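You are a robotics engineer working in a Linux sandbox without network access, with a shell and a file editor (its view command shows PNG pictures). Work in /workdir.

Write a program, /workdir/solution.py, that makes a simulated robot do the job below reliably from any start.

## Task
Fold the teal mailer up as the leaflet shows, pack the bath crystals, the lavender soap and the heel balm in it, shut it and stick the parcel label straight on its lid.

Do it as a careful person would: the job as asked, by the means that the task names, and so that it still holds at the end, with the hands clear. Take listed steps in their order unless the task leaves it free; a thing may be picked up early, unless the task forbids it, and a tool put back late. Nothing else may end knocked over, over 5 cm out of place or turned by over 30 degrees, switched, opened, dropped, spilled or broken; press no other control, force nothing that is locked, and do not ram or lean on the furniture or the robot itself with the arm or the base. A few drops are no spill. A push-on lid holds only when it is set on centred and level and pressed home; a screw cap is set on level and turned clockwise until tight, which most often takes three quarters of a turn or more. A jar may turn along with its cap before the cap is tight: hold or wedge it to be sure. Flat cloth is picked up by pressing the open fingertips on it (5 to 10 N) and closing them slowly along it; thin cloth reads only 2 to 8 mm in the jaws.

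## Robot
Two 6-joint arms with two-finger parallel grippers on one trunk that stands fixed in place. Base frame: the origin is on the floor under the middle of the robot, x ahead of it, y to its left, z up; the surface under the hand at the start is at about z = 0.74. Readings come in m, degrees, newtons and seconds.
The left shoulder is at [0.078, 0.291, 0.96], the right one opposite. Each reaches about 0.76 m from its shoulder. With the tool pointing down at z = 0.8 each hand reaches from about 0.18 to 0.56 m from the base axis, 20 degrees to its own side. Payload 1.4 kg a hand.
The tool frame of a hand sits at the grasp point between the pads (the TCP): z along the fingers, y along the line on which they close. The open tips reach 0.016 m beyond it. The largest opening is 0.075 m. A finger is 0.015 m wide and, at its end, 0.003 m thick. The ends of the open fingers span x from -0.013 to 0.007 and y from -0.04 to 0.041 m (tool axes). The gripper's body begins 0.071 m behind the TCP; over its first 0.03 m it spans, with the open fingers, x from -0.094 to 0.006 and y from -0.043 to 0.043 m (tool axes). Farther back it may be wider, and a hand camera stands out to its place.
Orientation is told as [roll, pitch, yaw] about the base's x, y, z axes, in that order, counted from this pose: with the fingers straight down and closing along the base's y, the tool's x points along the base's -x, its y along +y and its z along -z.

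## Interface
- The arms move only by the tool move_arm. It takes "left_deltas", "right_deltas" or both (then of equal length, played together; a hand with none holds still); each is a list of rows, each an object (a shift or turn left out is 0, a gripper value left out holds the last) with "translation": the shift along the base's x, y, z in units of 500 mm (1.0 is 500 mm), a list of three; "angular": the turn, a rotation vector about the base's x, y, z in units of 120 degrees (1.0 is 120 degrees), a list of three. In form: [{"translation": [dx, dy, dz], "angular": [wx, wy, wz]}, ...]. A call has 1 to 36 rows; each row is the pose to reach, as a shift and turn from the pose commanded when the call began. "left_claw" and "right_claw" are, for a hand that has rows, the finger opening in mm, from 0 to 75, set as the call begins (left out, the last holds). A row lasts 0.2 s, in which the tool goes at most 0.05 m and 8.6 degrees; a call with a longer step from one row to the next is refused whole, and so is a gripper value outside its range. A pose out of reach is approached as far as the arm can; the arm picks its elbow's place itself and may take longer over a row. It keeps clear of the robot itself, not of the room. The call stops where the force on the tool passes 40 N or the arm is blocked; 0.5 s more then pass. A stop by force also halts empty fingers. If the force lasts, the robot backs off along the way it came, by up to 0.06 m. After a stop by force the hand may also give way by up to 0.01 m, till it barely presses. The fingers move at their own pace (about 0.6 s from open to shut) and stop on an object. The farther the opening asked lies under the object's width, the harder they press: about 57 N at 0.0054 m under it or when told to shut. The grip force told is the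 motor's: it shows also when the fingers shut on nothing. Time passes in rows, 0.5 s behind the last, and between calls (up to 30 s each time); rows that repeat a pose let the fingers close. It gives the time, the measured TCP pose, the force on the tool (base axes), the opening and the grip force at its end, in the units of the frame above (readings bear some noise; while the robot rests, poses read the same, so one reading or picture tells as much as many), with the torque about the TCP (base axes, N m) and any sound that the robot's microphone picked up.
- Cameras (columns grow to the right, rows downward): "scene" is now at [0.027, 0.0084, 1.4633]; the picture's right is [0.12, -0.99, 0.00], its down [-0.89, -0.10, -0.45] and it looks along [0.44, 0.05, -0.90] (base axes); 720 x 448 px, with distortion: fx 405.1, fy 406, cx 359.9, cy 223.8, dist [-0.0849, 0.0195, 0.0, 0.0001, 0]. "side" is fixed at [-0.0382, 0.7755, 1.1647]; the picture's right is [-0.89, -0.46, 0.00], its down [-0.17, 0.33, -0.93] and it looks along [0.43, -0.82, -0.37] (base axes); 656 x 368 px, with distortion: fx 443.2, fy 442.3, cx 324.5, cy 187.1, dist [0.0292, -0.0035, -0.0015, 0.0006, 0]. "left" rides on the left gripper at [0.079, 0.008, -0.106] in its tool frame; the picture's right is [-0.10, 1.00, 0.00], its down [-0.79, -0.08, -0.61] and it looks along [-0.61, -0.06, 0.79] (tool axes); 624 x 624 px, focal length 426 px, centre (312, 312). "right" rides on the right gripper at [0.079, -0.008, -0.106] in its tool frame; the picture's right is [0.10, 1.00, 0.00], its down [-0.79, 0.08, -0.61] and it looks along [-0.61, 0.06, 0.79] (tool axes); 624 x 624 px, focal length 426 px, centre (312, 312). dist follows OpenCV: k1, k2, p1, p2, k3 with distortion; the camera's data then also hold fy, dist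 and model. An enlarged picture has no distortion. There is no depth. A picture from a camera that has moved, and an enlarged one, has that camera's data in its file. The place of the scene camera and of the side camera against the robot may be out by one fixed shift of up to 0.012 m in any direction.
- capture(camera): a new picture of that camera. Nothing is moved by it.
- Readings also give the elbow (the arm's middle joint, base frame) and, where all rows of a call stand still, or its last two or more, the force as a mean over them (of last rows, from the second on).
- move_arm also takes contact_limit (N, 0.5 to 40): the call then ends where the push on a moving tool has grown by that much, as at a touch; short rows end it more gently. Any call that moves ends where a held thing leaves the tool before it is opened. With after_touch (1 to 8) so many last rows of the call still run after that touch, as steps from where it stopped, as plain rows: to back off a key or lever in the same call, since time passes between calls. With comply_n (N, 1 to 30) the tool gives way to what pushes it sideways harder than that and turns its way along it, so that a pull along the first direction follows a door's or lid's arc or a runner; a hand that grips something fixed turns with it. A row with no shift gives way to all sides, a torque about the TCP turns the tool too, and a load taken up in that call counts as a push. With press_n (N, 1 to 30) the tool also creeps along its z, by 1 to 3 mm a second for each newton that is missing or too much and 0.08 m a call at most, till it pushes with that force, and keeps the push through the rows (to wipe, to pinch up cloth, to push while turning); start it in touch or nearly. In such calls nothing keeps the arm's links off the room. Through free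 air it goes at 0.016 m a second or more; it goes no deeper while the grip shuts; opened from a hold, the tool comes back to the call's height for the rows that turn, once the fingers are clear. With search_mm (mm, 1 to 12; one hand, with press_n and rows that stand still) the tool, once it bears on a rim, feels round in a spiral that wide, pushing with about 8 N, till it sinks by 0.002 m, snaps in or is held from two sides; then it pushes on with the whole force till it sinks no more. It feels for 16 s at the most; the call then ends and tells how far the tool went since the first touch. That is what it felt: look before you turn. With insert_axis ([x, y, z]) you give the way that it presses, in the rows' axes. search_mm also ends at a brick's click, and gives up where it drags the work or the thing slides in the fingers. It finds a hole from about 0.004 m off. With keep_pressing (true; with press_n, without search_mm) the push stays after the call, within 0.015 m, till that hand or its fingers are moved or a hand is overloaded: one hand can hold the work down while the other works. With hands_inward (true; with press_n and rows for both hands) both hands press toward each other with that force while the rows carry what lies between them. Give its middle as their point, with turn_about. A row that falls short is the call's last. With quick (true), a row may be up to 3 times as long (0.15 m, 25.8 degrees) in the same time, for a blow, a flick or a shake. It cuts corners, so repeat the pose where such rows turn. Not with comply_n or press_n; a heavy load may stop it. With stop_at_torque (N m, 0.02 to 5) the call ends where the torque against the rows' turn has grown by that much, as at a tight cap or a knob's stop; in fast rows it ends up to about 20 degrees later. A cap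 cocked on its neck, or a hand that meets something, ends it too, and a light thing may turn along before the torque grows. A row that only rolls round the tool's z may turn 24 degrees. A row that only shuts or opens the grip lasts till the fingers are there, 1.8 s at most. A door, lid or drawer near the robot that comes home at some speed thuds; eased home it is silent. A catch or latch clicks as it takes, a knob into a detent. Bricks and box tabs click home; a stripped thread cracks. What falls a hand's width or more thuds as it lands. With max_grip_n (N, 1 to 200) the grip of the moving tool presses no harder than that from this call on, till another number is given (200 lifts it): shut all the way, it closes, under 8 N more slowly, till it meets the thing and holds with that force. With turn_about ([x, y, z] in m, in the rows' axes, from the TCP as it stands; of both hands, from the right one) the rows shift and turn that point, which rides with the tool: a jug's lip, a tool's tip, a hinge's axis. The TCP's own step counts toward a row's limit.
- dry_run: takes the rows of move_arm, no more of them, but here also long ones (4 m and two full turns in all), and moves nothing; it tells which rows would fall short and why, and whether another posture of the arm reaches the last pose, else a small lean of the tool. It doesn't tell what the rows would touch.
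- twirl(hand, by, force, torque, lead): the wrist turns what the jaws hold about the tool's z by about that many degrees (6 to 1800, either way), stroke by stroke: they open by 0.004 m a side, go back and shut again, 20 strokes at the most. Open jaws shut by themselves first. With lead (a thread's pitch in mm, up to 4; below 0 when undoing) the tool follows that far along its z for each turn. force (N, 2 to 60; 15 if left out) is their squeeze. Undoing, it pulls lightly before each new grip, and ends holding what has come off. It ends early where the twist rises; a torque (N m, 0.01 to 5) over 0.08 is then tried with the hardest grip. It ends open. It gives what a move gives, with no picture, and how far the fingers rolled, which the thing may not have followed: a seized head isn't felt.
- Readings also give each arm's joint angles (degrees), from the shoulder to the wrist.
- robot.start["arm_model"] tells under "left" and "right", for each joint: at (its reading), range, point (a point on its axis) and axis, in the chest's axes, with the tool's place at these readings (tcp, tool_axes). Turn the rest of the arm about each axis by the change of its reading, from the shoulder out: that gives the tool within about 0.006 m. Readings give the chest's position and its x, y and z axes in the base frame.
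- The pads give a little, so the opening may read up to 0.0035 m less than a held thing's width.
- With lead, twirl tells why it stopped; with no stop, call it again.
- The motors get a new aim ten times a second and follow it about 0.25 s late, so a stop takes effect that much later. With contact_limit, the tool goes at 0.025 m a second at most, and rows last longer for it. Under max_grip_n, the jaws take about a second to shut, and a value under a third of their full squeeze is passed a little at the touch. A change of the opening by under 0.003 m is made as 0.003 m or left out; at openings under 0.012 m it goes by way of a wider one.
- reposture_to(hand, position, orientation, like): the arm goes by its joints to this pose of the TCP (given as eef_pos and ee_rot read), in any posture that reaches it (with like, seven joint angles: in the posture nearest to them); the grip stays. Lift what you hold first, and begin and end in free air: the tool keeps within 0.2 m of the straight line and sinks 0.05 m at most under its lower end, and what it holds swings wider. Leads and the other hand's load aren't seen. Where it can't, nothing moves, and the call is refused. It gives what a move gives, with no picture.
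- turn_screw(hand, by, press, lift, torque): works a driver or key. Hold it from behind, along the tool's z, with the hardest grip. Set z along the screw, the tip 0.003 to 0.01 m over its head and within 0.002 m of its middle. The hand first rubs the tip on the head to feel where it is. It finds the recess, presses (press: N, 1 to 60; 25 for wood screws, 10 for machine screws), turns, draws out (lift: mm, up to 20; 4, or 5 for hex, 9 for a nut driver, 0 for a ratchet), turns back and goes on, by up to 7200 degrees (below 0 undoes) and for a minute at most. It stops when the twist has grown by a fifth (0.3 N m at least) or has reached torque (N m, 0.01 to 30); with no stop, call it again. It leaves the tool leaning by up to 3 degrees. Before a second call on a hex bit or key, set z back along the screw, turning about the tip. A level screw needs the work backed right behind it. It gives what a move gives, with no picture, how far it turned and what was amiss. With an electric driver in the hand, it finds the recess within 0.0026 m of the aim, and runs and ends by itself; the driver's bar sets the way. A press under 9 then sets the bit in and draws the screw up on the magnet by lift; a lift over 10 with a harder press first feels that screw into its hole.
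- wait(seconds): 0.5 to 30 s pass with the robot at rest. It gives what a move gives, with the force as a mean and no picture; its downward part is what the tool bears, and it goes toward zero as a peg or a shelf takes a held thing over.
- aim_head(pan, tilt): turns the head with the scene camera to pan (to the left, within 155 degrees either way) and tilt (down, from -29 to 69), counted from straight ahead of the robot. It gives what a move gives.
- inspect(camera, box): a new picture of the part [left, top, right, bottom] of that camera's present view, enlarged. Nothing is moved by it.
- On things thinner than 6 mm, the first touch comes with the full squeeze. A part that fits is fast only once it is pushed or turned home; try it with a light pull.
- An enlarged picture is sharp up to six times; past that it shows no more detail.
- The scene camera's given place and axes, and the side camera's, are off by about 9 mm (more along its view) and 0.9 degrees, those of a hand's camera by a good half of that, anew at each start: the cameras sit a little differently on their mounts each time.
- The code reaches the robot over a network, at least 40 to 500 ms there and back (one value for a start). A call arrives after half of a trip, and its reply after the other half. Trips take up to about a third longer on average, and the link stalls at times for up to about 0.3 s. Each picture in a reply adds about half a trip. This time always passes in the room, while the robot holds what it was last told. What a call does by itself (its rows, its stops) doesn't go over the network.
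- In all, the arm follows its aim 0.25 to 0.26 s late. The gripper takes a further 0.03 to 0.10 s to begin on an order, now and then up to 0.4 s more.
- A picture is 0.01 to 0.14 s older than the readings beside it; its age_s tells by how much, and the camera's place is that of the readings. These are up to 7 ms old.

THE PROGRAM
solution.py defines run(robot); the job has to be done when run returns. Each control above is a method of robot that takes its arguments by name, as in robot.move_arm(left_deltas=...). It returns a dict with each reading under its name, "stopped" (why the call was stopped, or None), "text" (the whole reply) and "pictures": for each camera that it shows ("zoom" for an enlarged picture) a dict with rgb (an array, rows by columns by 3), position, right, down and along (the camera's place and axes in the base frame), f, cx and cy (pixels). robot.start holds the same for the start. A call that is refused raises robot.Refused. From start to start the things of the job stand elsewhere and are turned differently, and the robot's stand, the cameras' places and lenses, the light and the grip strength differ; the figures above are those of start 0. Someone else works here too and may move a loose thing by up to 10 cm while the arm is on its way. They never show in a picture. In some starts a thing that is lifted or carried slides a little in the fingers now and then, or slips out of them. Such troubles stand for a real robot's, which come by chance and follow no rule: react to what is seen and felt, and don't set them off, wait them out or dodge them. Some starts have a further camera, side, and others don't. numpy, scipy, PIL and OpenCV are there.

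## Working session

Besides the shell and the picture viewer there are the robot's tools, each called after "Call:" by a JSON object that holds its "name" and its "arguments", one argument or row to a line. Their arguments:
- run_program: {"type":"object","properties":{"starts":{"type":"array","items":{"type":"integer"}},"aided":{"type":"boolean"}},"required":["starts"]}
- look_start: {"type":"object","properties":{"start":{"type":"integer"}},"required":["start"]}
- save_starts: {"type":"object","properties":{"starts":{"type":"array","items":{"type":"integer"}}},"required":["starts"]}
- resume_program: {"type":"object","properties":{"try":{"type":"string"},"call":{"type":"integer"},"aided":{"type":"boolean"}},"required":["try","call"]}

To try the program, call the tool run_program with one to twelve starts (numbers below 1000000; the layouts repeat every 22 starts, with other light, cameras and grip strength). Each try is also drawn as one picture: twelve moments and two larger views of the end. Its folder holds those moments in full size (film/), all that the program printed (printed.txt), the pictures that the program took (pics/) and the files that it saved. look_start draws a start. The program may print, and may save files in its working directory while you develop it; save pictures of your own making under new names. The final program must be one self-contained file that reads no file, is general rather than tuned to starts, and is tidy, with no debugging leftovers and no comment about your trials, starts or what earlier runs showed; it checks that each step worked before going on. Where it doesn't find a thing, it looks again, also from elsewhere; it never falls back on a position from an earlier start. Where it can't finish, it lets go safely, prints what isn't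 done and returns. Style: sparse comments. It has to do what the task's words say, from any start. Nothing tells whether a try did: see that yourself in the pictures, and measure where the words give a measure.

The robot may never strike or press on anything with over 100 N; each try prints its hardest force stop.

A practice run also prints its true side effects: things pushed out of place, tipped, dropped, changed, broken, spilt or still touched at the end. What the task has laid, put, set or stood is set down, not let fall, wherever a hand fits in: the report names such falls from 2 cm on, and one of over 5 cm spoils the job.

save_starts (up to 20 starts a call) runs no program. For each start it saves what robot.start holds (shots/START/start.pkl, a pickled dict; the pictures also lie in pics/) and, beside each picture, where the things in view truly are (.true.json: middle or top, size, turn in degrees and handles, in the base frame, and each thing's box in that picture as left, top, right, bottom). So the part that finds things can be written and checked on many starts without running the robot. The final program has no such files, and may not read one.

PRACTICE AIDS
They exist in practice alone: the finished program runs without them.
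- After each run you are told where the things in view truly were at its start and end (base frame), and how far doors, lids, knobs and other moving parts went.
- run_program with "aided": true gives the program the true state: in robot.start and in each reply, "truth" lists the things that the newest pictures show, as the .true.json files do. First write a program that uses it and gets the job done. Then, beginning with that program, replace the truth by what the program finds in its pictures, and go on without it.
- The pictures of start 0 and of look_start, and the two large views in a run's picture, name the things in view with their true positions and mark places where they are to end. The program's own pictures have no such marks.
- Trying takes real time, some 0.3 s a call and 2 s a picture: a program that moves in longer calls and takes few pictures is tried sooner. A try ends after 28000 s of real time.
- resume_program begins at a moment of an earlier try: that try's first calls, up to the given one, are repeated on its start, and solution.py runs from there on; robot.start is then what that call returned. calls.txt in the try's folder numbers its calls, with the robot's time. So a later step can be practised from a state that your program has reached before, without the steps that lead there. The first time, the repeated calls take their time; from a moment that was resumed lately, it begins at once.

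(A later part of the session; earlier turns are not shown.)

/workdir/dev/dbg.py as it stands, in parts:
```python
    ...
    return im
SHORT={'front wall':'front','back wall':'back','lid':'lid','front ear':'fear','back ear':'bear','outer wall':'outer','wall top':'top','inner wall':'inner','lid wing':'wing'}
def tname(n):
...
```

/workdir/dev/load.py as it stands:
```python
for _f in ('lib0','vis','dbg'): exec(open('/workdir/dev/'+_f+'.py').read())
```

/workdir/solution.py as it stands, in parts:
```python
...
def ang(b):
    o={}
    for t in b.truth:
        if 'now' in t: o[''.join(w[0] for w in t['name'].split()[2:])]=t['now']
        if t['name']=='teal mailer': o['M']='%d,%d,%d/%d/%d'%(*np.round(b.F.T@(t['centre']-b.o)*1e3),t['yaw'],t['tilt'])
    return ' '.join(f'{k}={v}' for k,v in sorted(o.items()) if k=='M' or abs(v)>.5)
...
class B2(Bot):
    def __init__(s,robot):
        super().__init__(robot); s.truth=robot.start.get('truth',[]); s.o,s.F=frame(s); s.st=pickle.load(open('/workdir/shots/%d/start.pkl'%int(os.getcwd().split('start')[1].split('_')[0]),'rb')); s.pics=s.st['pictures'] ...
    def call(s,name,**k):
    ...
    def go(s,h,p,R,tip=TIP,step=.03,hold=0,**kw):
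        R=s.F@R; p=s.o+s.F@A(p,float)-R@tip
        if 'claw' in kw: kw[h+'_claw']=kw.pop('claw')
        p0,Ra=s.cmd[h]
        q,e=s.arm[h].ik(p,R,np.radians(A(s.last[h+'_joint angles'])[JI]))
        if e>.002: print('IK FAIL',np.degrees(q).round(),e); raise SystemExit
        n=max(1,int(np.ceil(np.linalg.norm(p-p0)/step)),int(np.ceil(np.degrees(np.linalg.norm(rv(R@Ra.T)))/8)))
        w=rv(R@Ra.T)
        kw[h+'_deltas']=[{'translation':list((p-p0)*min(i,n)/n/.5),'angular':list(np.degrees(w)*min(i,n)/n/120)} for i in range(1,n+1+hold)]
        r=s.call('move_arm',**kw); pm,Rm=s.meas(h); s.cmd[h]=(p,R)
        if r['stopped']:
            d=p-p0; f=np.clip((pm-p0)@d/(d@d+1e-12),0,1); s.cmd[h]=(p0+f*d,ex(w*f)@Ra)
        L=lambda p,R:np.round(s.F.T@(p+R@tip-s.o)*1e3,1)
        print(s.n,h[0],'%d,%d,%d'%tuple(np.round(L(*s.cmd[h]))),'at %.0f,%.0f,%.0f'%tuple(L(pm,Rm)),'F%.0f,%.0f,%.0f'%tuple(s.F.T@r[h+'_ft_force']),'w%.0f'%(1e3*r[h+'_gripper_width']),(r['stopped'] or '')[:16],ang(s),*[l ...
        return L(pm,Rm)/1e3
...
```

View /workdir/pics/m.png

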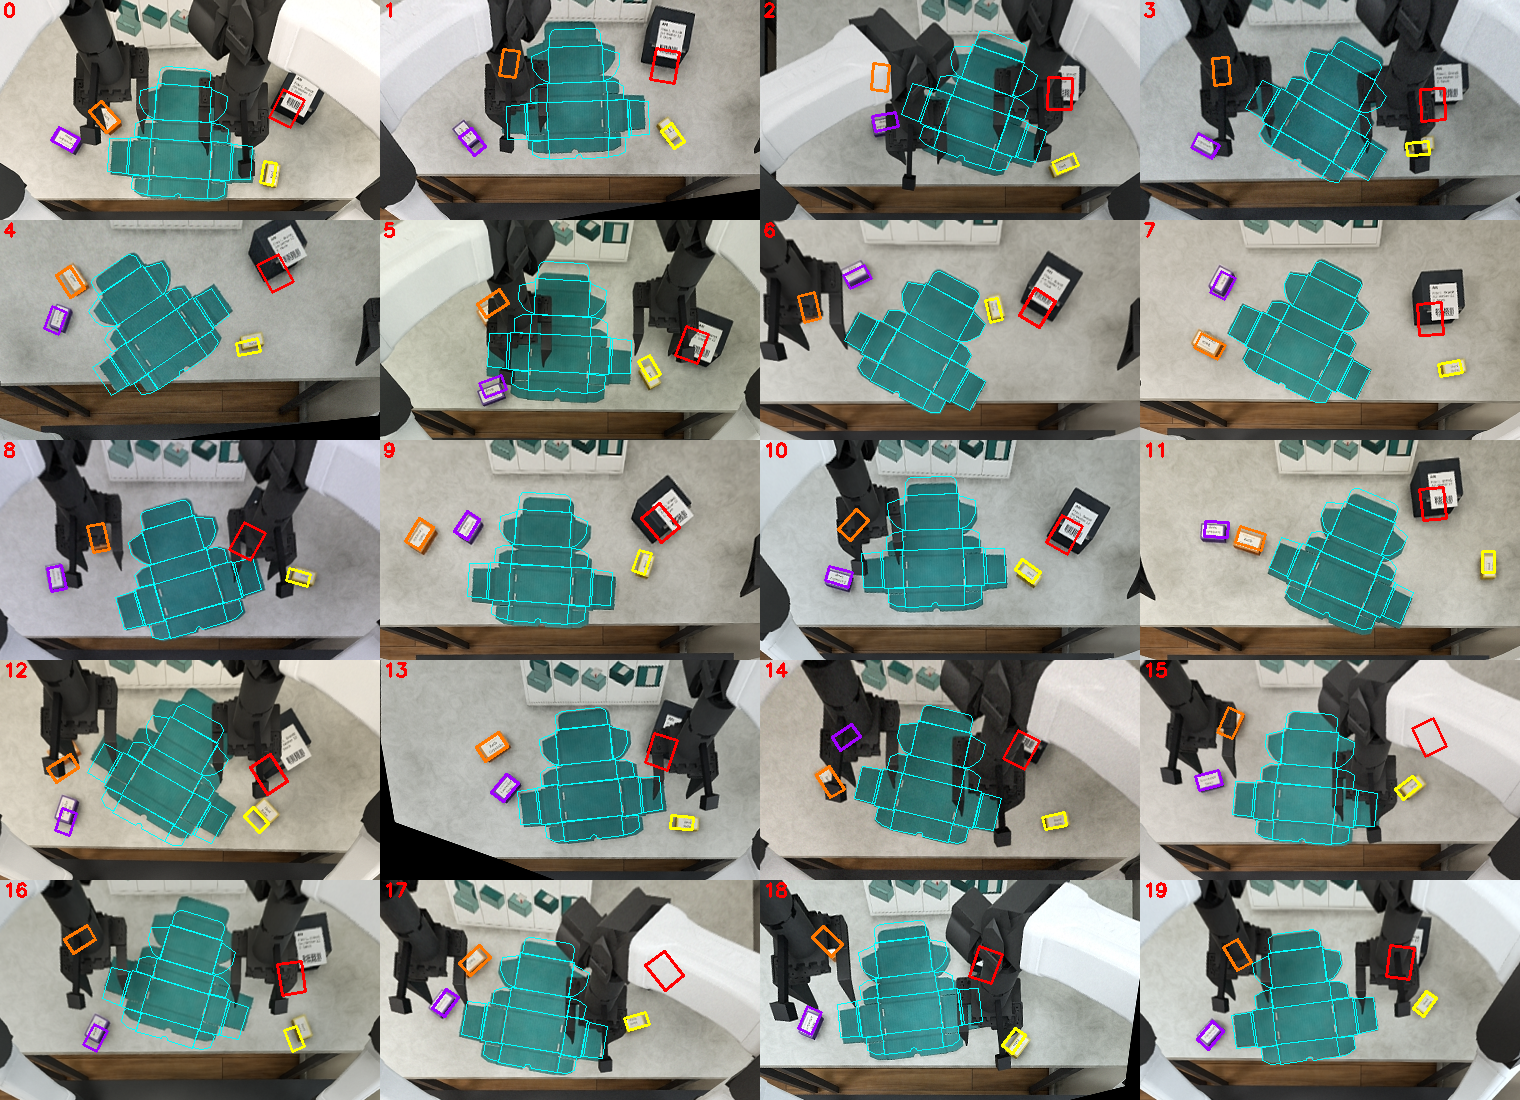

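```bash
mkdir -p /workdir/src && cd /workdir && cat > src/10_base.py <<'E'
"""Fold a card mailer, pack three cartons in it, shut it and stick the parcel label on its lid."""
import cv2
import numpy as np
from numpy import cos, degrees, radians, sin
from numpy.linalg import norm
from scipy import ndimage, optimize
from scipy.spatial.transform import Rotation

TABLE = 0.74
CARD = 0.0028
UP = np.array([0, 0, 1.0])
SIDES = {1: 'L', -1: 'R'}


class Trouble(Exception):
    """A step did not go as it should."""


class OutOfReach(Trouble):
    pass


def vec(*values):
    return np.array(values, float)


def unit(v):
    return np.asarray(v, float) / norm(v)


def turn(w):
    """Rotation matrix of a rotation vector."""
    a = np.sqrt(w[0] ** 2 + w[1] ** 2 + w[2] ** 2) + 1e-12
    K = np.array([[0, -w[2], w[1]], [w[2], 0, -w[0]], [-w[1], w[0], 0]]) / a
    return np.eye(3) + sin(a) * K + (1 - cos(a)) * K @ K


def rotvec(R):
    return Rotation.from_matrix(R).as_rotvec()


def yawed(angle):
    return turn(UP * radians(angle))


def wrapped(angle, period=360):
    return (angle + period / 2) % period - period / 2


def tool_axes(along, camera_side):
    z = unit(along)
    x = unit(camera_side - z * np.dot(camera_side, z))
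    return np.c_[x, np.cross(z, x), z]


def grip_axes(yaw=0, forward=0, left=0):
    """Fingers down and turned by yaw, then the tips swung forward and to the left (degrees)."""
    return turn(radians([left, -forward, 0])) @ yawed(yaw) @ np.diag([-1.0, 1, -1])


E
cat > src/20_blank.py <<'E'
def mirrored(half):
    return half + [(u, -v) for u, v in half[::-1]]


def blank_panels():
    """Parent, point on the crease, crease axis and outline of each panel; u runs forward, v left."""
    ear = [(61, 95), (62, 145), (65, 149), (104, 149), (118, 123), (120, 95)]
    wing = [(124, 87.3), (127, 100), (133, 111), (143, 122), (157, 132), (171, 140.3), (210, 140.3), (228, 87.3)]
    panels = {
        'base': (None, (0, 0), (0, 0), mirrored([(-59, 98), (59, 98)])),
        'front': ('base', (-59, 0), (0, 1), mirrored([(-111, 0), (-114, 8), (-122, 11), (-122, 95), (-59, 95)])),
        'back': ('base', (59, 0), (0, -1), mirrored([(59, 95), (122, 95)])),
        'lid': ('back', (122, 0), (0, -1), mirrored([(122, 87.3), (235.5, 87.3)])),
        'tuck': ('lid', (235.5, 0), (0, -1), mirrored([(235.5, 82), (272, 82), (281, 79.5), (288.5, 72), (291.5, 62)])),
    }
    paired = {
        'front ear': ('front', 95, [(-u, v) for u, v in ear]),
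        'back ear': ('back', 95, ear),
        'outer': ('base', 98, [(-60.3, 98), (-60.3, 161.3), (60.3, 161.3), (60.3, 98)]),
        'top': ('outer', 161.3, [(-56, 161.3), (-56, 168), (56, 168), (56, 161.3)]),
        'inner': ('top', 168, [(-56, 168), (-53, 228.5), (53, 228.5), (56, 168)]),
        'wing': ('lid', 87.3, wing),
    }
    for side, tag in SIDES.items():
        for name, (parent, crease, shape) in paired.items():
            parent = parent if parent in panels else parent + tag
            panels[name + tag] = (parent, (0, side * crease), (side, 0), [(u, side * v) for u, v in shape])
    for name, (parent, at, axis, shape) in panels.items():
        shape = np.array(shape) / 1000
        if cv2.contourArea(shape.astype(np.float32), True) < 0:
            shape = shape[::-1]
        panels[name] = (parent, vec(*at, 0) / 1000, vec(*axis, 0), shape)
    return panels


def rim_samples(shape, gap=0.004):
    points, normals = [], []
    for a, b in zip(shape, np.roll(shape, -1, 0)):
        count = int(norm(b - a) / gap)
        for k in range(count):
            points.append([*(a + (b - a) * (k + .5) / count), 0])
            normals.append(unit([(b - a)[1], (a - b)[0], 0]))
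    return np.array(points), np.array(normals)


PANELS = blank_panels()
RIMS = {name: rim_samples(panel[3]) for name, panel in PANELS.items()}


def placed(state):
    """Turn and shift of each panel, for a state of x, y, yaw and crease angles."""
    frames = {'base': (yawed(state['yaw']), vec(state['x'], state['y'], TABLE + state.get('z', 0) + CARD / 2))}
    for name, (parent, at, axis, _) in PANELS.items():
        if parent:
            R, t = frames[parent]
            fold = turn(axis * radians(state.get(name, 0)))
            frames[name] = (R @ fold, t + R @ (at - fold @ at))
    return frames


def in_polygon(shape, points):
    a, b = shape[:, None], np.roll(shape, -1, 0)[:, None]
    spans = (a[..., 1] > points[:, 1]) != (b[..., 1] > points[:, 1])
    at = a[..., 0] + (points[:, 1] - a[..., 1]) * (b[..., 0] - a[..., 0]) / (b[..., 1] - a[..., 1] + 1e-12)
    return (spans & (points[:, 0] < at)).sum(0) % 2 == 1


def ray_hits(frames, eye, points, skip=None):
    """Least fraction of the way from the eye to each point at which a panel is met."""
    best = np.full(len(points), np.inf)
    for name, (R, t) in frames.items():
        if name != skip:
            e, d = (eye - t) @ R, (points - eye) @ R
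            k = (np.sign(e[2]) * CARD / 2 - e[2]) / (d[:, 2] + 1e-12)
            hit = (k > 0) & in_polygon(PANELS[name][3], e[:2] + k[:, None] * d[:, :2])
            best = np.where(hit, np.minimum(best, k), best)
    return best


E
cat > src/30_vision.py <<'E'
def project(pic, points):
    d = np.asarray(points, float) - pic['position']
    depth = np.maximum(d @ pic['along'], 1e-3)
    x, y = d @ pic['right'] / depth, d @ pic['down'] / depth
    if 'dist' in pic:
        k1, k2, p1, p2, k3 = pic['dist']
        r = x * x + y * y
        gain = 1 + k1 * r + k2 * r ** 2 + k3 * r ** 3
        x, y = x * gain + 2 * p1 * x * y + p2 * (r + 2 * x * x), y * gain + p1 * (r + 2 * y * y) + 2 * p2 * x * y
    return np.stack([pic['f'] * x + pic['cx'], pic.get('fy', pic['f']) * y + pic['cy']], -1)


def camera_pose(pic):
    return np.array(pic['position']), np.c_[pic['right'], pic['down'], pic['along']]


def with_pose(pic, p, R):
    return dict(pic, position=p, right=R[:, 0], down=R[:, 1], along=R[:, 2])


def moved_camera(pic, change):
    p, R = camera_pose(pic)
    return with_pose(pic, p + change[:3], turn(change[3:]) @ R)


def prepared(pic):
    """The picture with its teal strength and teal mask."""
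    rgb = cv2.GaussianBlur(pic['rgb'].astype(np.float32), (0, 0), .7)
    r, g, b = rgb[..., 0], rgb[..., 1], rgb[..., 2]
    mask = (g > 1.45 * r + 6) & (b > 1.25 * r + 4) & (g > .75 * b) & (b > .65 * g)
    return dict(pic, teal=np.minimum(g, 1.15 * b) - r, mask=mask.astype(np.float32))


def sample(image, uv):
    return ndimage.map_coordinates(image, [uv[..., 1] - .5, uv[..., 0] - .5], order=1, mode='nearest')


def plan_view(pic, image, centre, cells, size, height=TABLE):
    """A square map of a level plane: rows run along x, columns along y."""
    steps = (np.arange(cells) - (cells - 1) / 2) * size
    x, y = np.meshgrid(centre[0] + steps, centre[1] + steps, indexing='ij')
    uv = project(pic, np.stack([x, y, np.full_like(x, height)], -1)).astype(np.float32) - .5
    return cv2.remap(image, uv[..., 0], uv[..., 1], cv2.INTER_LINEAR)


def match_flat(pic, yaws, centre=(.45, 0), size=.004, cells=301):
    """Rough place of the flat blank in a picture, and the teal area that speaks for it."""
    votes = plan_view(pic, 2 * pic['mask'] - 1, centre, cells, size)
    best, half = (0, None), 80
    for yaw in yaws:
        stencil = np.zeros((2 * half + 1, 2 * half + 1), np.uint8)
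        for *_, shape in PANELS.values():
            corners = shape @ yawed(yaw)[:2, :2].T / size + half
            cv2.fillPoly(stencil, [np.round(corners[:, ::-1] * 8).astype(np.int32)], 1, shift=3)
        weights = 2.0 * stencil - cv2.dilate(stencil, np.ones((13, 13), np.uint8))
        score = cv2.filter2D(votes, -1, weights.astype(np.float32), borderType=cv2.BORDER_CONSTANT)
        cell = np.array(np.unravel_index(score.argmax(), score.shape))
        if score.max() * size ** 2 > best[0]:
            x, y = centre + (cell - (cells - 1) / 2) * size
            best = (score.max() * size ** 2, {'x': x, 'y': y, 'yaw': yaw})
    return best


def outline(state, pic):
    """The mailer's outline in a picture: panel, points on it, pixels and outward normals."""
    frames, eye = placed(state), pic['position']
    corner = np.array(pic['rgb'].shape[1::-1]) - 4
    for name, (R, t) in frames.items():
        local, normals = RIMS[name]
        local = local + UP * np.sign((eye - t) @ R[:, 2]) * CARD / 2
        points, normals = local @ R.T + t, normals @ R.T
        tangents = np.cross(R[:, 2], normals)
        outward = np.cross(tangents, points - eye)
        outward /= norm(outward, axis=1)[:, None]
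        facing = (outward * normals).sum(1)
        outward *= np.sign(facing)[:, None]
        uv = project(pic, points)
        ok = ((points - eye) @ pic['along'] > .03) & (uv > 4).all(1) & (uv < corner).all(1) & (abs(facing) > .12)
        ok &= ray_hits(frames, eye, points, name) > .995
        for gap in (.0015, .005):
            ok &= np.isinf(ray_hits(frames, eye, points + outward * gap))
        if ok.any():
            n = (project(pic, points + tangents * .001) - uv)[:, ::-1] * (1, -1)
            sign = np.sign(((project(pic, points + outward * .001) - uv) * n).sum(1))
            yield name, local[ok], uv[ok], (n * (sign / (norm(n, axis=1) + 1e-9))[:, None])[ok]


def find_edges(pic, uv, normals, reach):
    """The nearest fall from teal to something else along each normal."""
    steps = np.arange(-reach - 4, reach + 4.01, .5)
    line = uv[:, None] + steps[:, None] * normals[:, None]
    teal, mask = sample(pic['teal'], line), sample(pic['mask'], line)
    fall = teal[:, 6:-10] - teal[:, 10:-6]
    good = (mask[:, 2:-14] > .5) & (mask[:, 16:] < .5) & (fall > 6) & (fall > .25 * teal[:, 2:-14])
    good[:, 1:-1] &= (fall[:, 1:-1] >= fall[:, :-2]) & (fall[:, 1:-1] > fall[:, 2:])
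    good[:, [0, -1]] = False
    at, row = steps[8:-8], np.arange(len(uv))
    k = np.where(good, abs(at), 1e9).argmin(1).clip(1, len(at) - 2)
    a, b, c = fall[row, k - 1], fall[row, k], fall[row, k + 1]
    offset = at[k] + .25 * (a - c) / np.minimum(a - 2 * b + c, -1e-6)
    return uv + offset[:, None] * normals, good.any(1)


def fit_outline(views, start, sigma, reaches=(24, 16, 10, 6, 4, 3)):
    """Lay the outlines of views(x) = [(state, pic), ...] on teal edges: x, covariance, share that fits."""
    start, sigma = np.array(start, float), np.array(sigma, float)
    x = start.copy()
    for reach in reaches:
        seen, total = [], 0
        for state, pic in views(x):
            seen.append([])
            for name, local, uv, normals in outline(state, pic):
                found, ok = find_edges(pic, uv, normals, reach)
                seen[-1].append((name, local[ok], found[ok], normals[ok]))
                total += len(uv)

        def misses(x):
            parts = [np.zeros(0)]
            for (state, pic), edges in zip(views(x), seen):
                frames = placed(state)
                for name, local, found, normals in edges:
                    R, t = frames[name]
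                    parts.append(((project(pic, local @ R.T + t) - found) * normals).sum(1))
            return np.concatenate(parts)

        miss = misses(x)
        J = np.array([(misses(x + d * sigma * 1e-3) - miss) * 1e3 for d in np.eye(len(x))]).T
        step = np.zeros(len(x))
        for _ in range(6):
            weight = .25 / (1 + ((miss + J @ step) / max(.7, reach / 4)) ** 2) ** 2
            H = (J.T * weight) @ J + np.eye(len(x))
            step = -np.linalg.solve(H, (J.T * weight) @ miss + (x - start) / sigma)
        x = x + step * sigma
    return x, np.linalg.inv(H) * np.outer(sigma, sigma), (abs(miss + J @ step) < 1.5).sum() / max(total, 60)


def eye_over_blank(pic, state, reaches):
    """The camera's pose in the flat blank's frame, the weights of its errors, and the share that fits."""
    change, cov, share = fit_outline(lambda x: [(state, moved_camera(pic, x))], np.zeros(6), [.03] * 3 + [.08] * 3, reaches)
    p, R = camera_pose(moved_camera(pic, change))
    frame = yawed(state['yaw'])
    both = np.kron(np.eye(2), frame)
    cov = both.T @ cov @ both + np.diag([.0012 ** 2] * 3 + [.003 ** 2] * 3)
    return frame.T @ (p - vec(state['x'], state['y'], TABLE)), frame.T @ R, np.linalg.cholesky(np.linalg.inv(cov)).T, share


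E
cat > src/40_arm.py <<'E'
TIP = 0.016
JOINTS = [0, 1, 3, 4, 5, 6]
FRICTION_LAG = radians([.3, .8, .7, .5, .4, .55])


class Link:
    """The robot and its newest readings."""

    def __init__(self, robot):
        self.robot, self.last = robot, robot.start

    def call(self, name, **args):
        reply = getattr(self.robot, name)(**args)
        if 'left_joint angles' in reply:
            self.last = reply
        return reply


class Arm:
    """One arm. Poses are those of the true fingertips; the readings differ by joint offsets."""

    def __init__(self, link, name):
        self.link, self.name, self.side = link, name, 1 if name == 'left' else -1
        model, chest = link.last['arm_model'][name], np.array(link.last['chest position'])
        self.home = radians(model['at'])[JOINTS]
        self.range = radians(model['range'])[JOINTS]
        self.points = np.array(model['point'])[JOINTS] + chest
        self.axes = np.array([unit(axis) for axis in model['axis']])[JOINTS]
        self.tool = Rotation.from_matrix(np.array(model['tool_axes']).T).as_matrix()
        self.tip = np.array(model['tcp']) + chest + self.tool[:, 2] * TIP
        self.offset, self.mount, self.bias = np.zeros(6), np.zeros(6), np.zeros(3)
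        self.aim, self.goal, self.drag = self.read(), self.read(), np.zeros(6)

    def read(self):
        return radians(self.link.last[self.name + '_joint angles'])[JOINTS]

    def force(self):
        return np.array(self.link.last[self.name + '_ft_force'])

    def width(self):
        return self.link.last[self.name + '_gripper_width']

    def chain(self, q):
        R, t, points, axes = np.eye(3), np.zeros(3), [], []
        for point, axis, angle in zip(self.points, self.axes, q - self.home):
            points.append(R @ point + t)
            axes.append(R @ axis)
            step = turn(axis * angle)
            R, t = R @ step, t + R @ (point - step @ point)
        return R @ self.tip + t, R @ self.tool, np.array(points), np.array(axes)

    def pose(self, q=None):
        p, R, _, _ = self.chain((self.read() if q is None else q) + self.offset)
        return p + self.bias, R

    def solve(self, p, R, q):
        weight, margin = vec(1, 1, 1, .2, .2, .2), radians(1.5)
        for _ in range(80):
            at, axes_at, points, axes = self.chain(q + self.offset)
            miss = np.r_[p - self.bias - at, rotvec(R @ axes_at.T)] * weight
            if norm(miss) < 1e-4:
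                return q
            J = np.vstack([np.cross(axes, at - points).T, axes.T]) * weight[:, None]
            step = J.T @ np.linalg.solve(J @ J.T + 2e-5 * np.eye(6), miss)
            q = np.clip(q + step * min(1, .4 / abs(step).max()), self.range[:, 0] + margin, self.range[:, 1] - margin)
        raise OutOfReach(f'the {self.name} hand cannot reach {np.round(p, 3)}')

    def posture(self, p, R):
        for roll in (0, 1.5, -1.5):
            try:
                return self.solve(p, R, np.r_[self.home[:5], roll])
            except OutOfReach as error:
                failure = error
        raise failure

    def plan(self, path, step, q=None):
        """Joint readings along straight lines through the poses of a path."""
        q = self.goal if q is None else q
        (p0, R0), joints = self.pose(q), []
        for p, R in path:
            w = rotvec(R @ R0.T)
            count = int(max(norm(p - p0) / step, degrees(norm(w)) / min(6, step * 600))) + 1
            for k in np.arange(1, count + 1) / count:
                q = self.solve(p0 + (p - p0) * k, turn(w * k) @ R0, q)
                joints.append(q)
            p0, R0 = p, R
        return joints

    def rows(self, joints):
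        """Rows that lead the joints by their friction, so that they arrive where they are wanted."""
        p0, R0, _, _ = self.chain(self.aim)
        rows = []
        for q in joints:
            self.drag = np.clip(self.drag + (q - self.goal) / radians(.1), -1, 1)
            self.goal, self.aim = q, q + self.drag * FRICTION_LAG
            p, R, _, _ = self.chain(self.aim)
            shift = p - p0 - (R[:, 2] - R0[:, 2]) * TIP
            rows.append({'translation': list(shift / .5), 'angular': list(degrees(rotvec(R @ R0.T)) / 120)})
        return rows

    def play(self, joints, opening=None, **options):
        """Run through joint readings; tells why the arm was stopped, if it was."""
        if opening is not None:
            options[self.name + '_claw'] = float(np.clip(opening * 1000, 0, 75))
        for k in range(0, len(joints), 36):
            reply = self.link.call('move_arm', **{self.name + '_deltas': self.rows(joints[k:k + 36])}, **options)
            if reply['stopped']:
                self.goal = self.read()
                self.aim = self.goal + self.drag * FRICTION_LAG
                return reply['stopped']
        return None

    def settle(self, before, tolerance):
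        """In free air: learn from the readings where the command lies, and make good the rest."""
        goal = self.goal
        for _ in range(4):
            now = self.read()
            moved = abs(now - before) > radians(.15)
            self.drag = np.where(moved, np.sign(now - before), self.drag)
            self.aim = np.where(moved, now + self.drag * FRICTION_LAG, np.clip(self.aim, now - FRICTION_LAG, now + FRICTION_LAG))
            (p, R), (want, axes) = self.pose(), self.pose(goal)
            if norm(p - want) + .05 * norm(rotvec(R @ axes.T)) < tolerance:
                break
            before, self.goal = now, now
            self.play([goal])
        self.goal = goal

    def free(self, joints, opening=None, tolerance=.002):
        before = self.read()
        stop = self.play(joints, opening)
        if stop:
            raise Trouble(f'the {self.name} arm was stopped: {stop}')
        self.settle(before, tolerance)

    def line(self, *path, step=.025, opening=None, tolerance=.002):
        self.free(self.plan(path, step), opening, tolerance)

    def swing(self, p, R, opening=None, tolerance=.02, floor=None):
        """Go to a pose by the joints, keeping the fingertips at least as high as at the lower end."""
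        start, end = self.goal, self.posture(p, R)
        floor = min(self.pose(start)[0][2], p[2]) - .005 if floor is None else floor
        poses = [self.pose(start + (end - start) * k) for k in np.linspace(0, 1, 41)]
        size = max(max(norm(b[0] - a[0]) / .033, degrees(norm(rotvec(b[1] @ a[1].T))) / 6) for a, b in zip(poses, poses[1:]))
        joints = []
        for k in np.linspace(0, 1, int(40 * size) + 2)[1:]:
            q = start + (end - start) * k
            at, axes = self.pose(q)
            joints.append(q if at[2] >= floor else self.solve(vec(at[0], at[1], floor), axes, q))
        self.free(joints, opening, tolerance)

    def camera(self, pic, q, offset=None, mount=None):
        """The true pose of this hand's camera for a picture that was taken at readings q."""
        offset, mount = (self.offset, self.mount) if offset is None else (offset, mount)
        (p0, R0, _, _), (p, R, _, _), (eye, axes) = self.chain(q), self.chain(q + offset), camera_pose(pic)
        return p + R @ (R0.T @ (eye - p0) + mount[:3]), R @ turn(mount[3:]) @ R0.T @ axes

    def look(self):
        pic = prepared(self.link.call('capture', camera=self.name)['pictures'][self.name])
        return with_pose(pic, *self.camera(pic, self.read()))


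E
python - <<'E'
import pickle,numpy as np
st=pickle.load(open('/workdir/shots/0/start.pkl','rb'))
print(st['arm_model']['left'])
print({k:(v if k!='rgb' else v.shape) for k,v in st['pictures']['left'].items()})
o=pickle.load(open('/workdir/runs/015_start0/cal.pkl','rb'))
print(o[1][2].keys()); print(o[1][2]['text'])
E
cat dev/t.py; head -8 runs/015_start0/calls.txt | cut -c1-200
```

```text
{'at': [28.2, 11.25, 0.0, 83.49, 84.93, 89.51, 28.04], 'range': [[-148.0, 173.0], [-88.0, 118.0], [0.0, 0.0], [2.0, 175.0], [-88.0, 88.0], [2.0, 178.0], [-118.0, 118.0]], 'point': [[0.06, 0.3, -0.0409], [0.0776, 0.2905, 0.0], [0.0776, 0.2905, 0.0], [0.123, 0.2662, 0.2589], [0.3426, 0.1485, 0.2985], [0.3778, 0.1296, 0.2247], [0.343, 0.1479, 0.1892]], 'axis': [[0.0, 0.0, -1.0], [0.4725, 0.8813, 0.0], [0.0, 0.0, 0.0], [0.4725, 0.8813, 0.0], [0.4725, 0.8813, 0.0], [0.8813, -0.4725, 0.0058], [-0.0011, 0.0103, 0.9999]], 'slides': [False, False, False, False, False, False, False], 'tcp': [0.2992, 0.1467, 0.0581], 'tool_axes': [[-1.0, 0.0028, -0.0011], [0.0028, 0.9999, -0.0103], [0.0011, -0.0103, -0.9999]]}
{'position': array([0.2189, 0.1555, 1.1245]), 'right': array([ 0.0995,  0.9949, -0.0094]), 'down': array([ 0.7865, -0.0729,  0.6133]), 'along': array([ 0.6096, -0.0684, -0.7897]), 'f': 426.3, 'cx': 312.0, 'cy': 312.0, 'age_s': 0.112, 'rgb': (624, 624, 3)}
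dict_keys(['stopped', 'text', 'time_s', 'left_eef_pos', 'left_ee_rot', 'left_ft_force', 'left_torque', 'left_gripper_width', 'left_grasp_force', 'left_joint angles', 'left_elbow', 'right_eef_pos', 'right_ee_rot', 'right_ft_force', 'right_torque', 'right_gripper_width', 'right_grasp_force', 'right_joint angles', 'right_elbow', "left joints allow a turn about the tool's z of", 'chest position', 'chest axes', 'head pan, tilt', 'truth', 'pictures'])
time_s: 5.3
left_eef_pos: [0.3544, 0.152, 0.9235]
left_ee_rot: [-0.2, 0.4, -0.4]
left_ft_force: [-1.1, 1.6, 0.1]
left_torque: [0.01, -0.02, -0.04]
left_gripper_width: 0.075
left_grasp_force: 0.0
left_joint angles: [23.5, 22.6, 0.0, 90.3, 67.3, 89.7, 23.1]
left_elbow: [0.1709, 0.2519, 1.204]
right_eef_pos: [0.2986, -0.4496, 1.0002]
right_ee_rot: [-0.6, -0.3, -0.1]
right_ft_force: [-1.3, 1.4, -1.1]
right_torque: [-0.02, 0.02, 0.04]
right_gripper_width: 0.075
right_grasp_force: 0.1
right_joint angles: [-27.7, 10.1, 0.0, 88.9, 80.4, 90.4, -27.5]
right_elbow: [0.1191, -0.3309, 1.2199]
left joints allow a turn about the tool's z of: [150.0, -90.0]
chest position: [0.0001, -0.0, 0.9599]
chest axes: [[1.0, 0.0, 0.0], [0.0, 1.0, 0.0], [0.0, 0.0, 1.0]]
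head pan, tilt: [6.6, 63.6]
exec(open('load.py').read())
import json,glob
I=[]
for s in range(20):
    st=pickle.load(open(f'../shots/{s}/start.pkl','rb'))
    im=ortho(st['pictures']['scene'],A([.5,0,.74]),A([0,-1,0.]),A([-1.,0,0]),375,200,.004)
    for x in (.2,.3,.4,.6,.8): cv2.line(im,(0,int(100-(x-.5)/.004)),(375,int(100-(x-.5)/.004)),(255,0,0) if x==.3 else (255,255,0),1)
    cv2.putText(im,str(s),(3,14),0,.5,(255,0,0)); I.append(im)
cv2.imwrite('../pics/m.png',np.vstack([np.hstack(I[i:i+4]) for i in range(0,20,4)])[...,::-1])
1 2.5 s move_arm
2 2.8 s capture
3 5.3 s move_arm
4 5.5 s capture
5 7.1 s move_arm
6 8.4 s move_arm
7 8.7 s capture
8 10.2 s move_arm
```

```bash
cd /workdir && python - <<'E'
s=open('src/40_arm.py').read()
i=s.index("    def camera(self, pic")
s=s[:i]+'''    def shoot(self):
        """A picture with the camera's given pose in the tool's frame, and the readings."""
        pic, q = prepared(self.link.call('capture', camera=self.name)['pictures'][self.name]), self.read()
        (p, R, _, _), (eye, axes) = self.chain(q), camera_pose(pic)
        return with_pose(pic, R.T @ (eye - p), R.T @ axes), q

    def eye(self, pic, q, offset, mount):
        (p, R, _, _), (eye, axes) = self.chain(q + offset), camera_pose(pic)
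        return p + R @ (eye + mount[:3]), R @ turn(mount[3:]) @ axes

    def look(self):
        pic, q = self.shoot()
        return with_pose(pic, *self.eye(pic, q, self.offset, self.mount))


'''
open('src/40_arm.py','w').write(s)
E
cat > src/50_cell.py <<'E'
SURVEY = [(-.07, .06, .18, 0, 0, 0), (-.03, .10, .12, -70, 0, 0), (-.07, .02, .12, 45, 0, 0), (-.06, .06, .11, 0, 25, 0),
          (.0, .08, .11, 0, -15, 0), (-.04, .0, .11, -20, 0, -35), (.06, .12, .11, -120, 0, 0), (-.02, .12, .11, -70, 30, 0)]


class Cell:
    """Both arms, the head camera and what is known of the mailer."""

    def __init__(self, robot):
        self.link = Link(robot)
        self.arms = {1: Arm(self.link, 'left'), -1: Arm(self.link, 'right')}
        self.head_error = np.zeros(6)
        self.state = None

    def overview(self):
        pic = prepared(self.link.call('capture', camera='scene')['pictures']['scene'])
        return moved_camera(pic, self.head_error)

    def park(self, arm):
        arm.swing(vec(.27, .42 * arm.side, .95), grip_axes(), opening=.075)

    def at(self, u, v, z=0):
        """A point of the mailer's frame; z counts from the table."""
        return vec(self.state['x'], self.state['y'], TABLE) + yawed(self.state['yaw']) @ vec(u, v, z)

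    def axes(self, yaw=0, forward=0, left=0):
        return yawed(self.state['yaw']) @ grip_axes(yaw, forward, left)

    def find_blank(self):
        for arm in self.arms.values():
            self.park(arm)
        for pan, tilt in ((0, 60), (10, 55), (-10, 65)):
            self.link.call('aim_head', pan=pan, tilt=tilt)
            self.link.call('wait', seconds=.5)
            pic = self.overview()
            area, self.state = match_flat(pic, range(-180, 180, 4))
            if area > .05:
                return pic
        raise Trouble('the flat mailer was not found')

    def calibrate(self):
        """The flat blank is the target that shows the arms' joint offsets and the cameras' errors."""
        pic = self.find_blank()
        shots = [(None, pic, None, eye_over_blank(pic, self.state, (10, 6, 4, 3, 3)))]
        for side, arm in self.arms.items():
            count = 0
            for x, y, z, yaw, forward, left in SURVEY:
                try:
                    arm.swing(vec(min(self.state['x'], .42) + x, self.state['y'] + y * side, TABLE + z),
                              grip_axes(yaw * side, forward, left * side))
                except OutOfReach:
                    continue
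                self.link.call('wait', seconds=.5)
                raw, q = arm.shoot()
                pic, guess = with_pose(raw, *arm.eye(raw, q, arm.offset, arm.mount)), self.state
                if count == 0:
                    guess = match_flat(pic, guess['yaw'] + np.arange(-16, 17, 2))[1] or guess
                found = eye_over_blank(pic, guess, (40, 28, 20, 14, 10, 6, 4, 3))
                self.note('survey', arm.name, found[3])
                if found[3] > .35:
                    shots.append((arm, raw, q, found))
                    count += 1
                    self.adjust(shots, 2)
            self.park(arm)
            if count < 4:
                raise Trouble(f'the {arm.name} camera did not see enough of the mailer')
        self.shots = shots
        self.adjust(shots, 8)

    def adjust(self, shots, rounds):
        sigma = np.r_[1, 1, 60, ([.04] * 6 + [.004] * 3 + [.008] * 3) * 2, [.012] * 3 + [.015] * 3]
        slots = {self.arms[1]: 3, self.arms[-1]: 15}

        def misses(z):
            x = z * sigma
            origin, frame, parts = vec(x[0], x[1], TABLE), yawed(x[2]), [z[3:]]
            for arm, pic, q, (p, R, weight, _) in shots:
                if arm:
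                    eye, axes = arm.eye(pic, q, *x[slots[arm]:slots[arm] + 12].reshape(2, 6))
                else:
                    eye, axes = camera_pose(moved_camera(pic, x[27:]))
                parts.append(weight @ np.r_[frame.T @ (eye - origin) - p, rotvec(frame.T @ axes @ R.T)])
            return np.concatenate(parts)

        start = [self.state[key] for key in ('x', 'y', 'yaw')] + [v for arm in slots for v in (*arm.offset, *arm.mount)]
        x = optimize.least_squares(misses, np.r_[start, self.head_error] / sigma, max_nfev=rounds + 1).x * sigma
        self.note('adjust', np.sqrt(np.mean(misses(x / sigma) ** 2)))
        self.state, self.head_error = dict(zip(('x', 'y', 'yaw'), x)), x[27:]
        for arm, k in slots.items():
            arm.offset, arm.mount = x[k:k + 12].reshape(2, 6)

    def note(self, *words):
        pass


E
cat > dev/devrun.py <<'E'

import os, pickle, sys, time, json, traceback
np.set_printoptions(precision=4, suppress=True, linewidth=200)
SHORT={'front wall':'front','back wall':'back','outer wall':'outer','wall top':'top','inner wall':'inner','lid wing':'wing'}
def tname(n):
    n=n[12:]; tag=''
    if n.startswith('left '): n,tag=n[5:],'L'
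    if n.startswith('right '): n,tag=n[6:],'R'
    return SHORT.get(n,'tuck' if 'tuck' in n or 'flap' in n else n)+tag
def tstate(truth):
    s={}
    for t in truth:
        if t['name']=='teal mailer': s.update(x=t['centre'][0],y=t['centre'][1],yaw=wrapped(t['yaw']+90),tilt=t['tilt'],z=t['centre'][2]-.741)
        if 'now' in t: s[tname(t['name'])]=t['now']
    return s
def brief(s):
    o='(%.0f,%.0f,%.1f'%(s['x']*1e3,s['y']*1e3,s['yaw']) if 'x' in s else '('
    if s.get('tilt'): o+=' tilt%d'%s['tilt']
    return o+') '+' '.join('%s=%.0f'%(k.replace('front ear','fe').replace('back ear','be'),v) for k,v in sorted(s.items()) if k not in('x','y','z','yaw','tilt') and abs(v)>1.5)
_call=Link.call
def _logged(self,name,**args):
    r=_call(self,name,**args); self.n=getattr(self,'n',0)+1
    if 'truth' in r: self.truth=r['truth']
    job=self.job
    if name=='move_arm' and job.verbose:
        for a in job.arms.values():
            if a.name+'_deltas' in args:
                F=yawed(job.state['yaw']) if job.state else np.eye(3); o=job.at(0,0) if job.state else 0
                L=lambda p:'%.0f,%.0f,%.0f'%tuple(F.T@(p-o)*1e3)
                extra=[l for l in r['text'].split('\n') if not l.startswith(('left_','right_','time_s','chest','head','left joints','right joints','stopped'))]
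                print(self.n,a.name[0],L(a.pose(a.goal)[0]),'at',L(a.pose()[0]),'F%.0f,%.0f,%.0f'%tuple(F.T@a.force()),'w%.1f'%(a.width()*1e3),(r['stopped'] or '')[:30],brief(tstate(getattr(self,'truth',[]))),*extra)
    return r
Link.call=_logged
def _note(self,*w):
    print(' '.join(('%.3f'%x if isinstance(x,float) else brief(x) if isinstance(x,dict) else str(x)) for x in w))
Cell.note=_note
def save(job,name):
    d={k:v for k,v in job.__dict__.items() if k not in('link','arms','shots')}
    arms={s:{k:v for k,v in a.__dict__.items() if k!='link'} for s,a in job.arms.items()}
    pickle.dump((d,arms,job.link.n,job.link.last),open('ck_%s.pkl'%name,'wb'))
    print('CK',name,job.link.n,'| est',brief(job.state),'| true',brief(tstate(getattr(job.link,'truth',[]))))
def begin(robot,cls):
    if 'arm_model' in robot.start and robot.start['time_s']<.5:
        job=cls(robot); job.link.n=0
    else:
        d,arms,n,last=pickle.load(open('/workdir/runs/'+RESUME,'rb'))
        job=cls.__new__(cls); job.__dict__.update(d); job.link=Link(robot); job.link.n=n; job.arms={}
        if 'left_joint angles' not in robot.start: job.link.last=last
        for s,v in arms.items():
            a=job.arms[s]=Arm.__new__(Arm); a.__dict__.update(v); a.link=job.link
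    job.link.job=job; job.verbose=False; job.link.truth=robot.start.get('truth',[])
    return job
def zoom(job,cam='side',P=(0,0,.03),half=110):
    n=int(os.getcwd().split('start')[1].split('_')[0])
    pic=pickle.load(open('/workdir/shots/%d/start.pkl'%(n%22),'rb'))['pictures'][cam] if cam!='scene' else job.scene_pose
    u=project(pic,job.at(*P)); H,W=pic['rgb'].shape[:2]
    job.link.call('inspect',camera=cam,box=[max(0,int(u[0]-half)),max(0,int(u[1]-half*.6)),min(W,int(u[0]+half)),min(H,int(u[1]+half*.6))])
E
cat > build.sh <<'E'
#!/bin/bash
# build.sh            -> final program ; build.sh exp.py -> dev program
cd /workdir
if [ -n "$1" ]; then cat src/[1-8]*.py dev/devrun.py "$1" > solution.py; else cat src/[1-9]*.py > solution.py; fi
python -m py_compile solution.py
E
chmod +x build.sh
cat > dev/e.py <<'E'
def run(robot):
    job=begin(robot,Cell); t=time.process_time()
    job.calibrate()
    print('cpu',time.process_time()-t)
    for a in job.arms.values(): print(degrees(a.offset).round(1),(a.mount[:3]*1e3).round(1),degrees(a.mount[3:]).round(2))
    print(job.head_error)
    pickle.dump([(a and a.name,{k:v for k,v in p.items() if k not in('teal','mask')},q,f) for a,p,q,f in job.shots],open('shots.pkl','wb'))
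    job.overview()
    save(job,'cal')
    job.verbose=True
    for s,a in job.arms.items():
        a.swing(job.at(0,.05*s,.1),job.axes())
        for u,v,ori in ((0,.05,(0,0,0)),(0,.19,(-90,0,0)),(.1,.05,(0,20,0))):
            a.line((job.at(u,v*s,.03),job.axes(ori[0]*s,ori[1],ori[2]*s)),opening=0,tolerance=.001)
            a.play(a.plan([(job.at(u,v*s,-.015),job.axes(ori[0]*s,ori[1],ori[2]*s))],.004),contact_limit=3)
            a.line((job.at(u,v*s,.03),job.axes(ori[0]*s,ori[1],ori[2]*s)))
        job.verbose=False; job.park(a); job.verbose=True
E
./build.sh dev/e.py
```

```text
(no output)
```

Call:
{"name": "run_program", "arguments": {
  "starts": [0],
  "aided": true
}}

```text
start 0: the program ran to its end; ended at 207 s after 115 calls; force stops 0; side effects: none; picture: runs/016_start0/film.png
truly, at the start (base frame, m): teal mailer middle [0.345, 0.034, 0.741], turned -94.0 degrees; bath crystals middle [0.48, 0.276, 0.748], turned -140.0 degrees; teal mailer inside top [0.349, 0.034, 0.743], turned -94.0 degrees; lavender soap middle [0.407, 0.4, 0.748], turned 60.0 degrees; heel balm middle [0.299, -0.25, 0.748], turned -10.0 degrees; parcel label middle [0.506, -0.308, 0.815], turned -117.0 degrees; teal mailer right front ear middle [0.249, -0.081, 0.741], turned to -0.0 degrees (shut 90.0, open 0.0); teal mailer right outer wall middle [0.338, -0.096, 0.741], turned to -0.0 degrees (shut 90.0, open 0.0); teal mailer right wall top middle [0.335, -0.13, 0.741], turned to 0.0 degrees (shut 90.0, open 0.0); teal mailer front wall middle [0.255, 0.04, 0.741], turned to 0.0 degrees (shut 90.0, open 0.0); teal mailer left front ear middle [0.264, 0.161, 0.741], turned to -0.0 degrees (shut 90.0, open 0.0); teal mailer left outer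 wall middle [0.353, 0.164, 0.741], turned to -0.0 degrees (shut 90.0, open 0.0); teal mailer right inner wall middle [0.333, -0.165, 0.741], turned to 0.0 degrees (shut 90.0, open 0.0); teal mailer left wall top middle [0.356, 0.199, 0.741], turned to 0.0 degrees (shut 90.0, open 0.0); teal mailer left inner wall middle [0.358, 0.233, 0.741], turned to 0.0 degrees (shut 90.0, open 0.0); teal mailer right back ear middle [0.427, -0.092, 0.741], turned to 0.0 degrees (shut 90.0, open 0.0)
truly, at the end (base frame, m): teal mailer middle [0.346, 0.034, 0.742], turned -94.0 degrees; bath crystals middle [0.48, 0.276, 0.748], turned -140.0 degrees; teal mailer inside top [0.35, 0.034, 0.743], turned -94.0 degrees; lavender soap middle [0.407, 0.4, 0.748], turned 60.0 degrees; heel balm middle [0.299, -0.25, 0.748], turned -10.0 degrees; parcel label middle [0.506, -0.308, 0.815], turned -117.0 degrees; teal mailer left inner wall middle [0.358, 0.233, 0.742], turned to 0.0 degrees (shut 90.0, open 0.0); teal mailer left wall top middle [0.356, 0.199, 0.742], turned to -0.0 degrees (shut 90.0, open 0.0); teal mailer left front ear middle [0.264, 0.161, 0.742], turned to 0.0 degrees (shut 90.0, open 0.0); label feeder middle [0.536, -0.324, 0.777], turned -117.0 degrees; teal mailer left outer wall middle [0.353, 0.164, 0.742], turned to 0.0 degrees (shut 90.0, open 0.0); teal mailer right inner wall middle [0.333, -0.165, 0.742], turned to 0.0 degrees (shut 90.0, open 0.0); teal mailer right wall top middle [0.335, -0.13, 0.742], turned to -0.0 degrees (shut 90.0, open 0.0); teal mailer left back ear middle [0.442, 0.15, 0.742], turned to 0.0 degrees (shut 90.0, open 0.0); teal mailer right outer wall middle [0.338, -0.096, 0.742], turned to 0.0 degrees (shut 90.0, open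 0.0); teal mailer right front ear middle [0.249, -0.081, 0.742], turned to 0.0 degrees (shut 90.0, open 0.0)
truly, parts that move: teal mailer right front ear turns from 90 (shut) to 0 (open) degrees: -0 at the start, -0 to -0 on the way, 0 at the end; teal mailer right outer wall turns from 90 (shut) to 0 (open) degrees: -0 at the start, -0 to -0 on the way, 0 at the end; teal mailer right wall top turns from 90 (shut) to 0 (open) degrees: 0 at the start, 0 to 0 on the way, -0 at the end; teal mailer front wall turns from 90 (shut) to 0 (open) degrees: 0 at the start, 0 to 0 on the way, -0 at the end; teal mailer left front ear turns from 90 (shut) to 0 (open) degrees: -0 at the start, -0 to -0 on the way, 0 at the end; teal mailer left outer wall turns from 90 (shut) to 0 (open) degrees: -0 at the start, -0 to -0 on the way, 0 at the end; teal mailer right inner wall turns from 90 (shut) to 0 (open) degrees: 0 at the start, 0 to 0 on the way, 0 at the end; teal mailer left wall top turns from 90 (shut) to 0 (open) degrees: 0 at the start, 0 to 0 on the way, -0 at the end
-0,-1,0 w0.0  (345,34,-4.0) 
74 l 100,50,30 at 100,48,29 F-2,1,0 w0.0  (345,34,-4.0) 
75 l 100,50,30 at 97,52,29 F-1,1,-1 w0.0  (345,34,-4.0) 
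76 l 100,50,30 at 99,51,29 F2,-0,-0 w0.0  (345,34,-4.0) 
77 l 100,50,30 at 103,50,31 F-2,1,-0 w0.0  (345,34,-4.0) 
78 l 100,50,30 at 96,50,28 F-0,0,1 w0.0  (345,34,-4.0) 
79 l 100,50,-15 at 97,51,4 F-1,-1,2 w0.0 stopped in row 8 (left hand):  (346,34,-4.0) 
80 l 100,50,30 at 107,49,37 F-1,-1,-1 w0.0  (346,34,-4.0) 
81 l 100,50,30 at 97,47,29 F-0,0,-0 w0.0  (346,34,-4.0) 
82 l 100,50,30 at 100,51,30 F-2,0,-0 w0.0  (346,34,-4.0) 
84 r -0,-50,100 at -2,-50,94 F-1,-1,0 w75.0  (346,34,-4.0) 
85 r -0,-50,30 at -2,-49,29 F-0,-0,1 w0.0  (346,34,-4.0) 
86 r -0,-50,30 at 0,-52,29 F2,3,-1 w0.0  (346,34,-4.0) 
87 r -0,-50,30 at -2,-48,31 F0,1,-1 w0.0  (346,34,-4.0) 
88 r -0,-50,30 at 5,-45,35 F-2,-1,0 w0.0  (346,34,-4.0) 
89 r -0,-50,30 at -1,-53,25 F1,1,0 w0.0  (346,34,-4.0) 
90 r -0,-50,-15 at -2,-52,3 F-1,-0,1 w0.0 stopped in row 9 (right hand): (345,34,-4.0) 
91 r -0,-50,30 at 4,-46,38 F-1,-1,-1 w0.0  (345,34,-4.0) 
92 r -0,-50,30 at 1,-51,30 F1,-0,1 w0.0  (345,34,-4.0) 
93 r -0,-190,30 at -4,-189,27 F1,1,-2 w0.0  (345,34,-4.0) 
94 r -0,-190,30 at -0,-188,32 F-0,-0,-0 w0.0  (345,34,-4.0) 
95 r -0,-190,30 at 0,-191,30 F1,1,-1 w0.0  (345,34,-4.0) 
96 r -0,-190,30 at 0,-189,32 F-2,-2,0 w0.0  (345,34,-4.0) 
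97 r -0,-190,30 at -2,-193,28 F-0,1,0 w0.0  (345,34,-4.0) 
98 r -0,-190,-15 at -2,-193,2 F-0,1,1 w0.0 stopped in row 9 (right hand): (345,34,-4.0) 
99 r -0,-190,30 at 4,-187,37 F-0,-1,-1 w0.0  (345,34,-4.0) 
100 r -0,-190,30 at -2,-191,27 F-0,-1,1 w0.0  (345,34,-4.0) 
101 r -0,-190,30 at -1,-191,31 F1,0,-1 w0.0  (345,34,-4.0) 
102 r -0,-190,30 at 2,-187,32 F1,-0,-1 w0.0  (345,34,-4.0) 
103 r -0,-190,30 at -3,-193,27 F-1,-0,1 w0.0  (345,34,-4.0) 
104 r 100,-50,30 at 98,-54,27 F-2,-2,1 w0.0  (345,34,-4.0) 
105 r 100,-50,30 at 96,-53,29 F-1,-1,1 w0.0  (345,34,-4.0) 
106 r 100,-50,30 at 101,-49,31 F0,0,-0 w0.0  (345,34,-4.0) 
107 r 100,-50,30 at 97,-53,26 F2,2,-0 w0.0  (345,34,-4.0) 
108 r 100,-50,30 at 100,-49,31 F-1,-0,-2 w0.0  (345,34,-4.0) 
109 r 100,-50,-15 at 101,-49,5 F-1,-0,2 w0.0 stopped in row 10 (right hand) (346,34,-4.0) 
110 r 100,-50,30 at 104,-47,38 F0,0,-1 w0.0  (346,34,-4.0) 
111 r 100,-50,30 at 100,-49,32 F0,1,-0 w0.0  (346,34,-4.0) 
112 r 100,-50,30 at 98,-51,27 F-2,-1,1 w0.0  (346,34,-4.0) 
113 r 100,-50,30 at 101,-49,28 F-1,-1,0 w0.0  (346,34,-4.0) 
114 r 100,-50,30 at 99,-51,32 F2,1,-2 w0.0  (346,34,-4.0)
```

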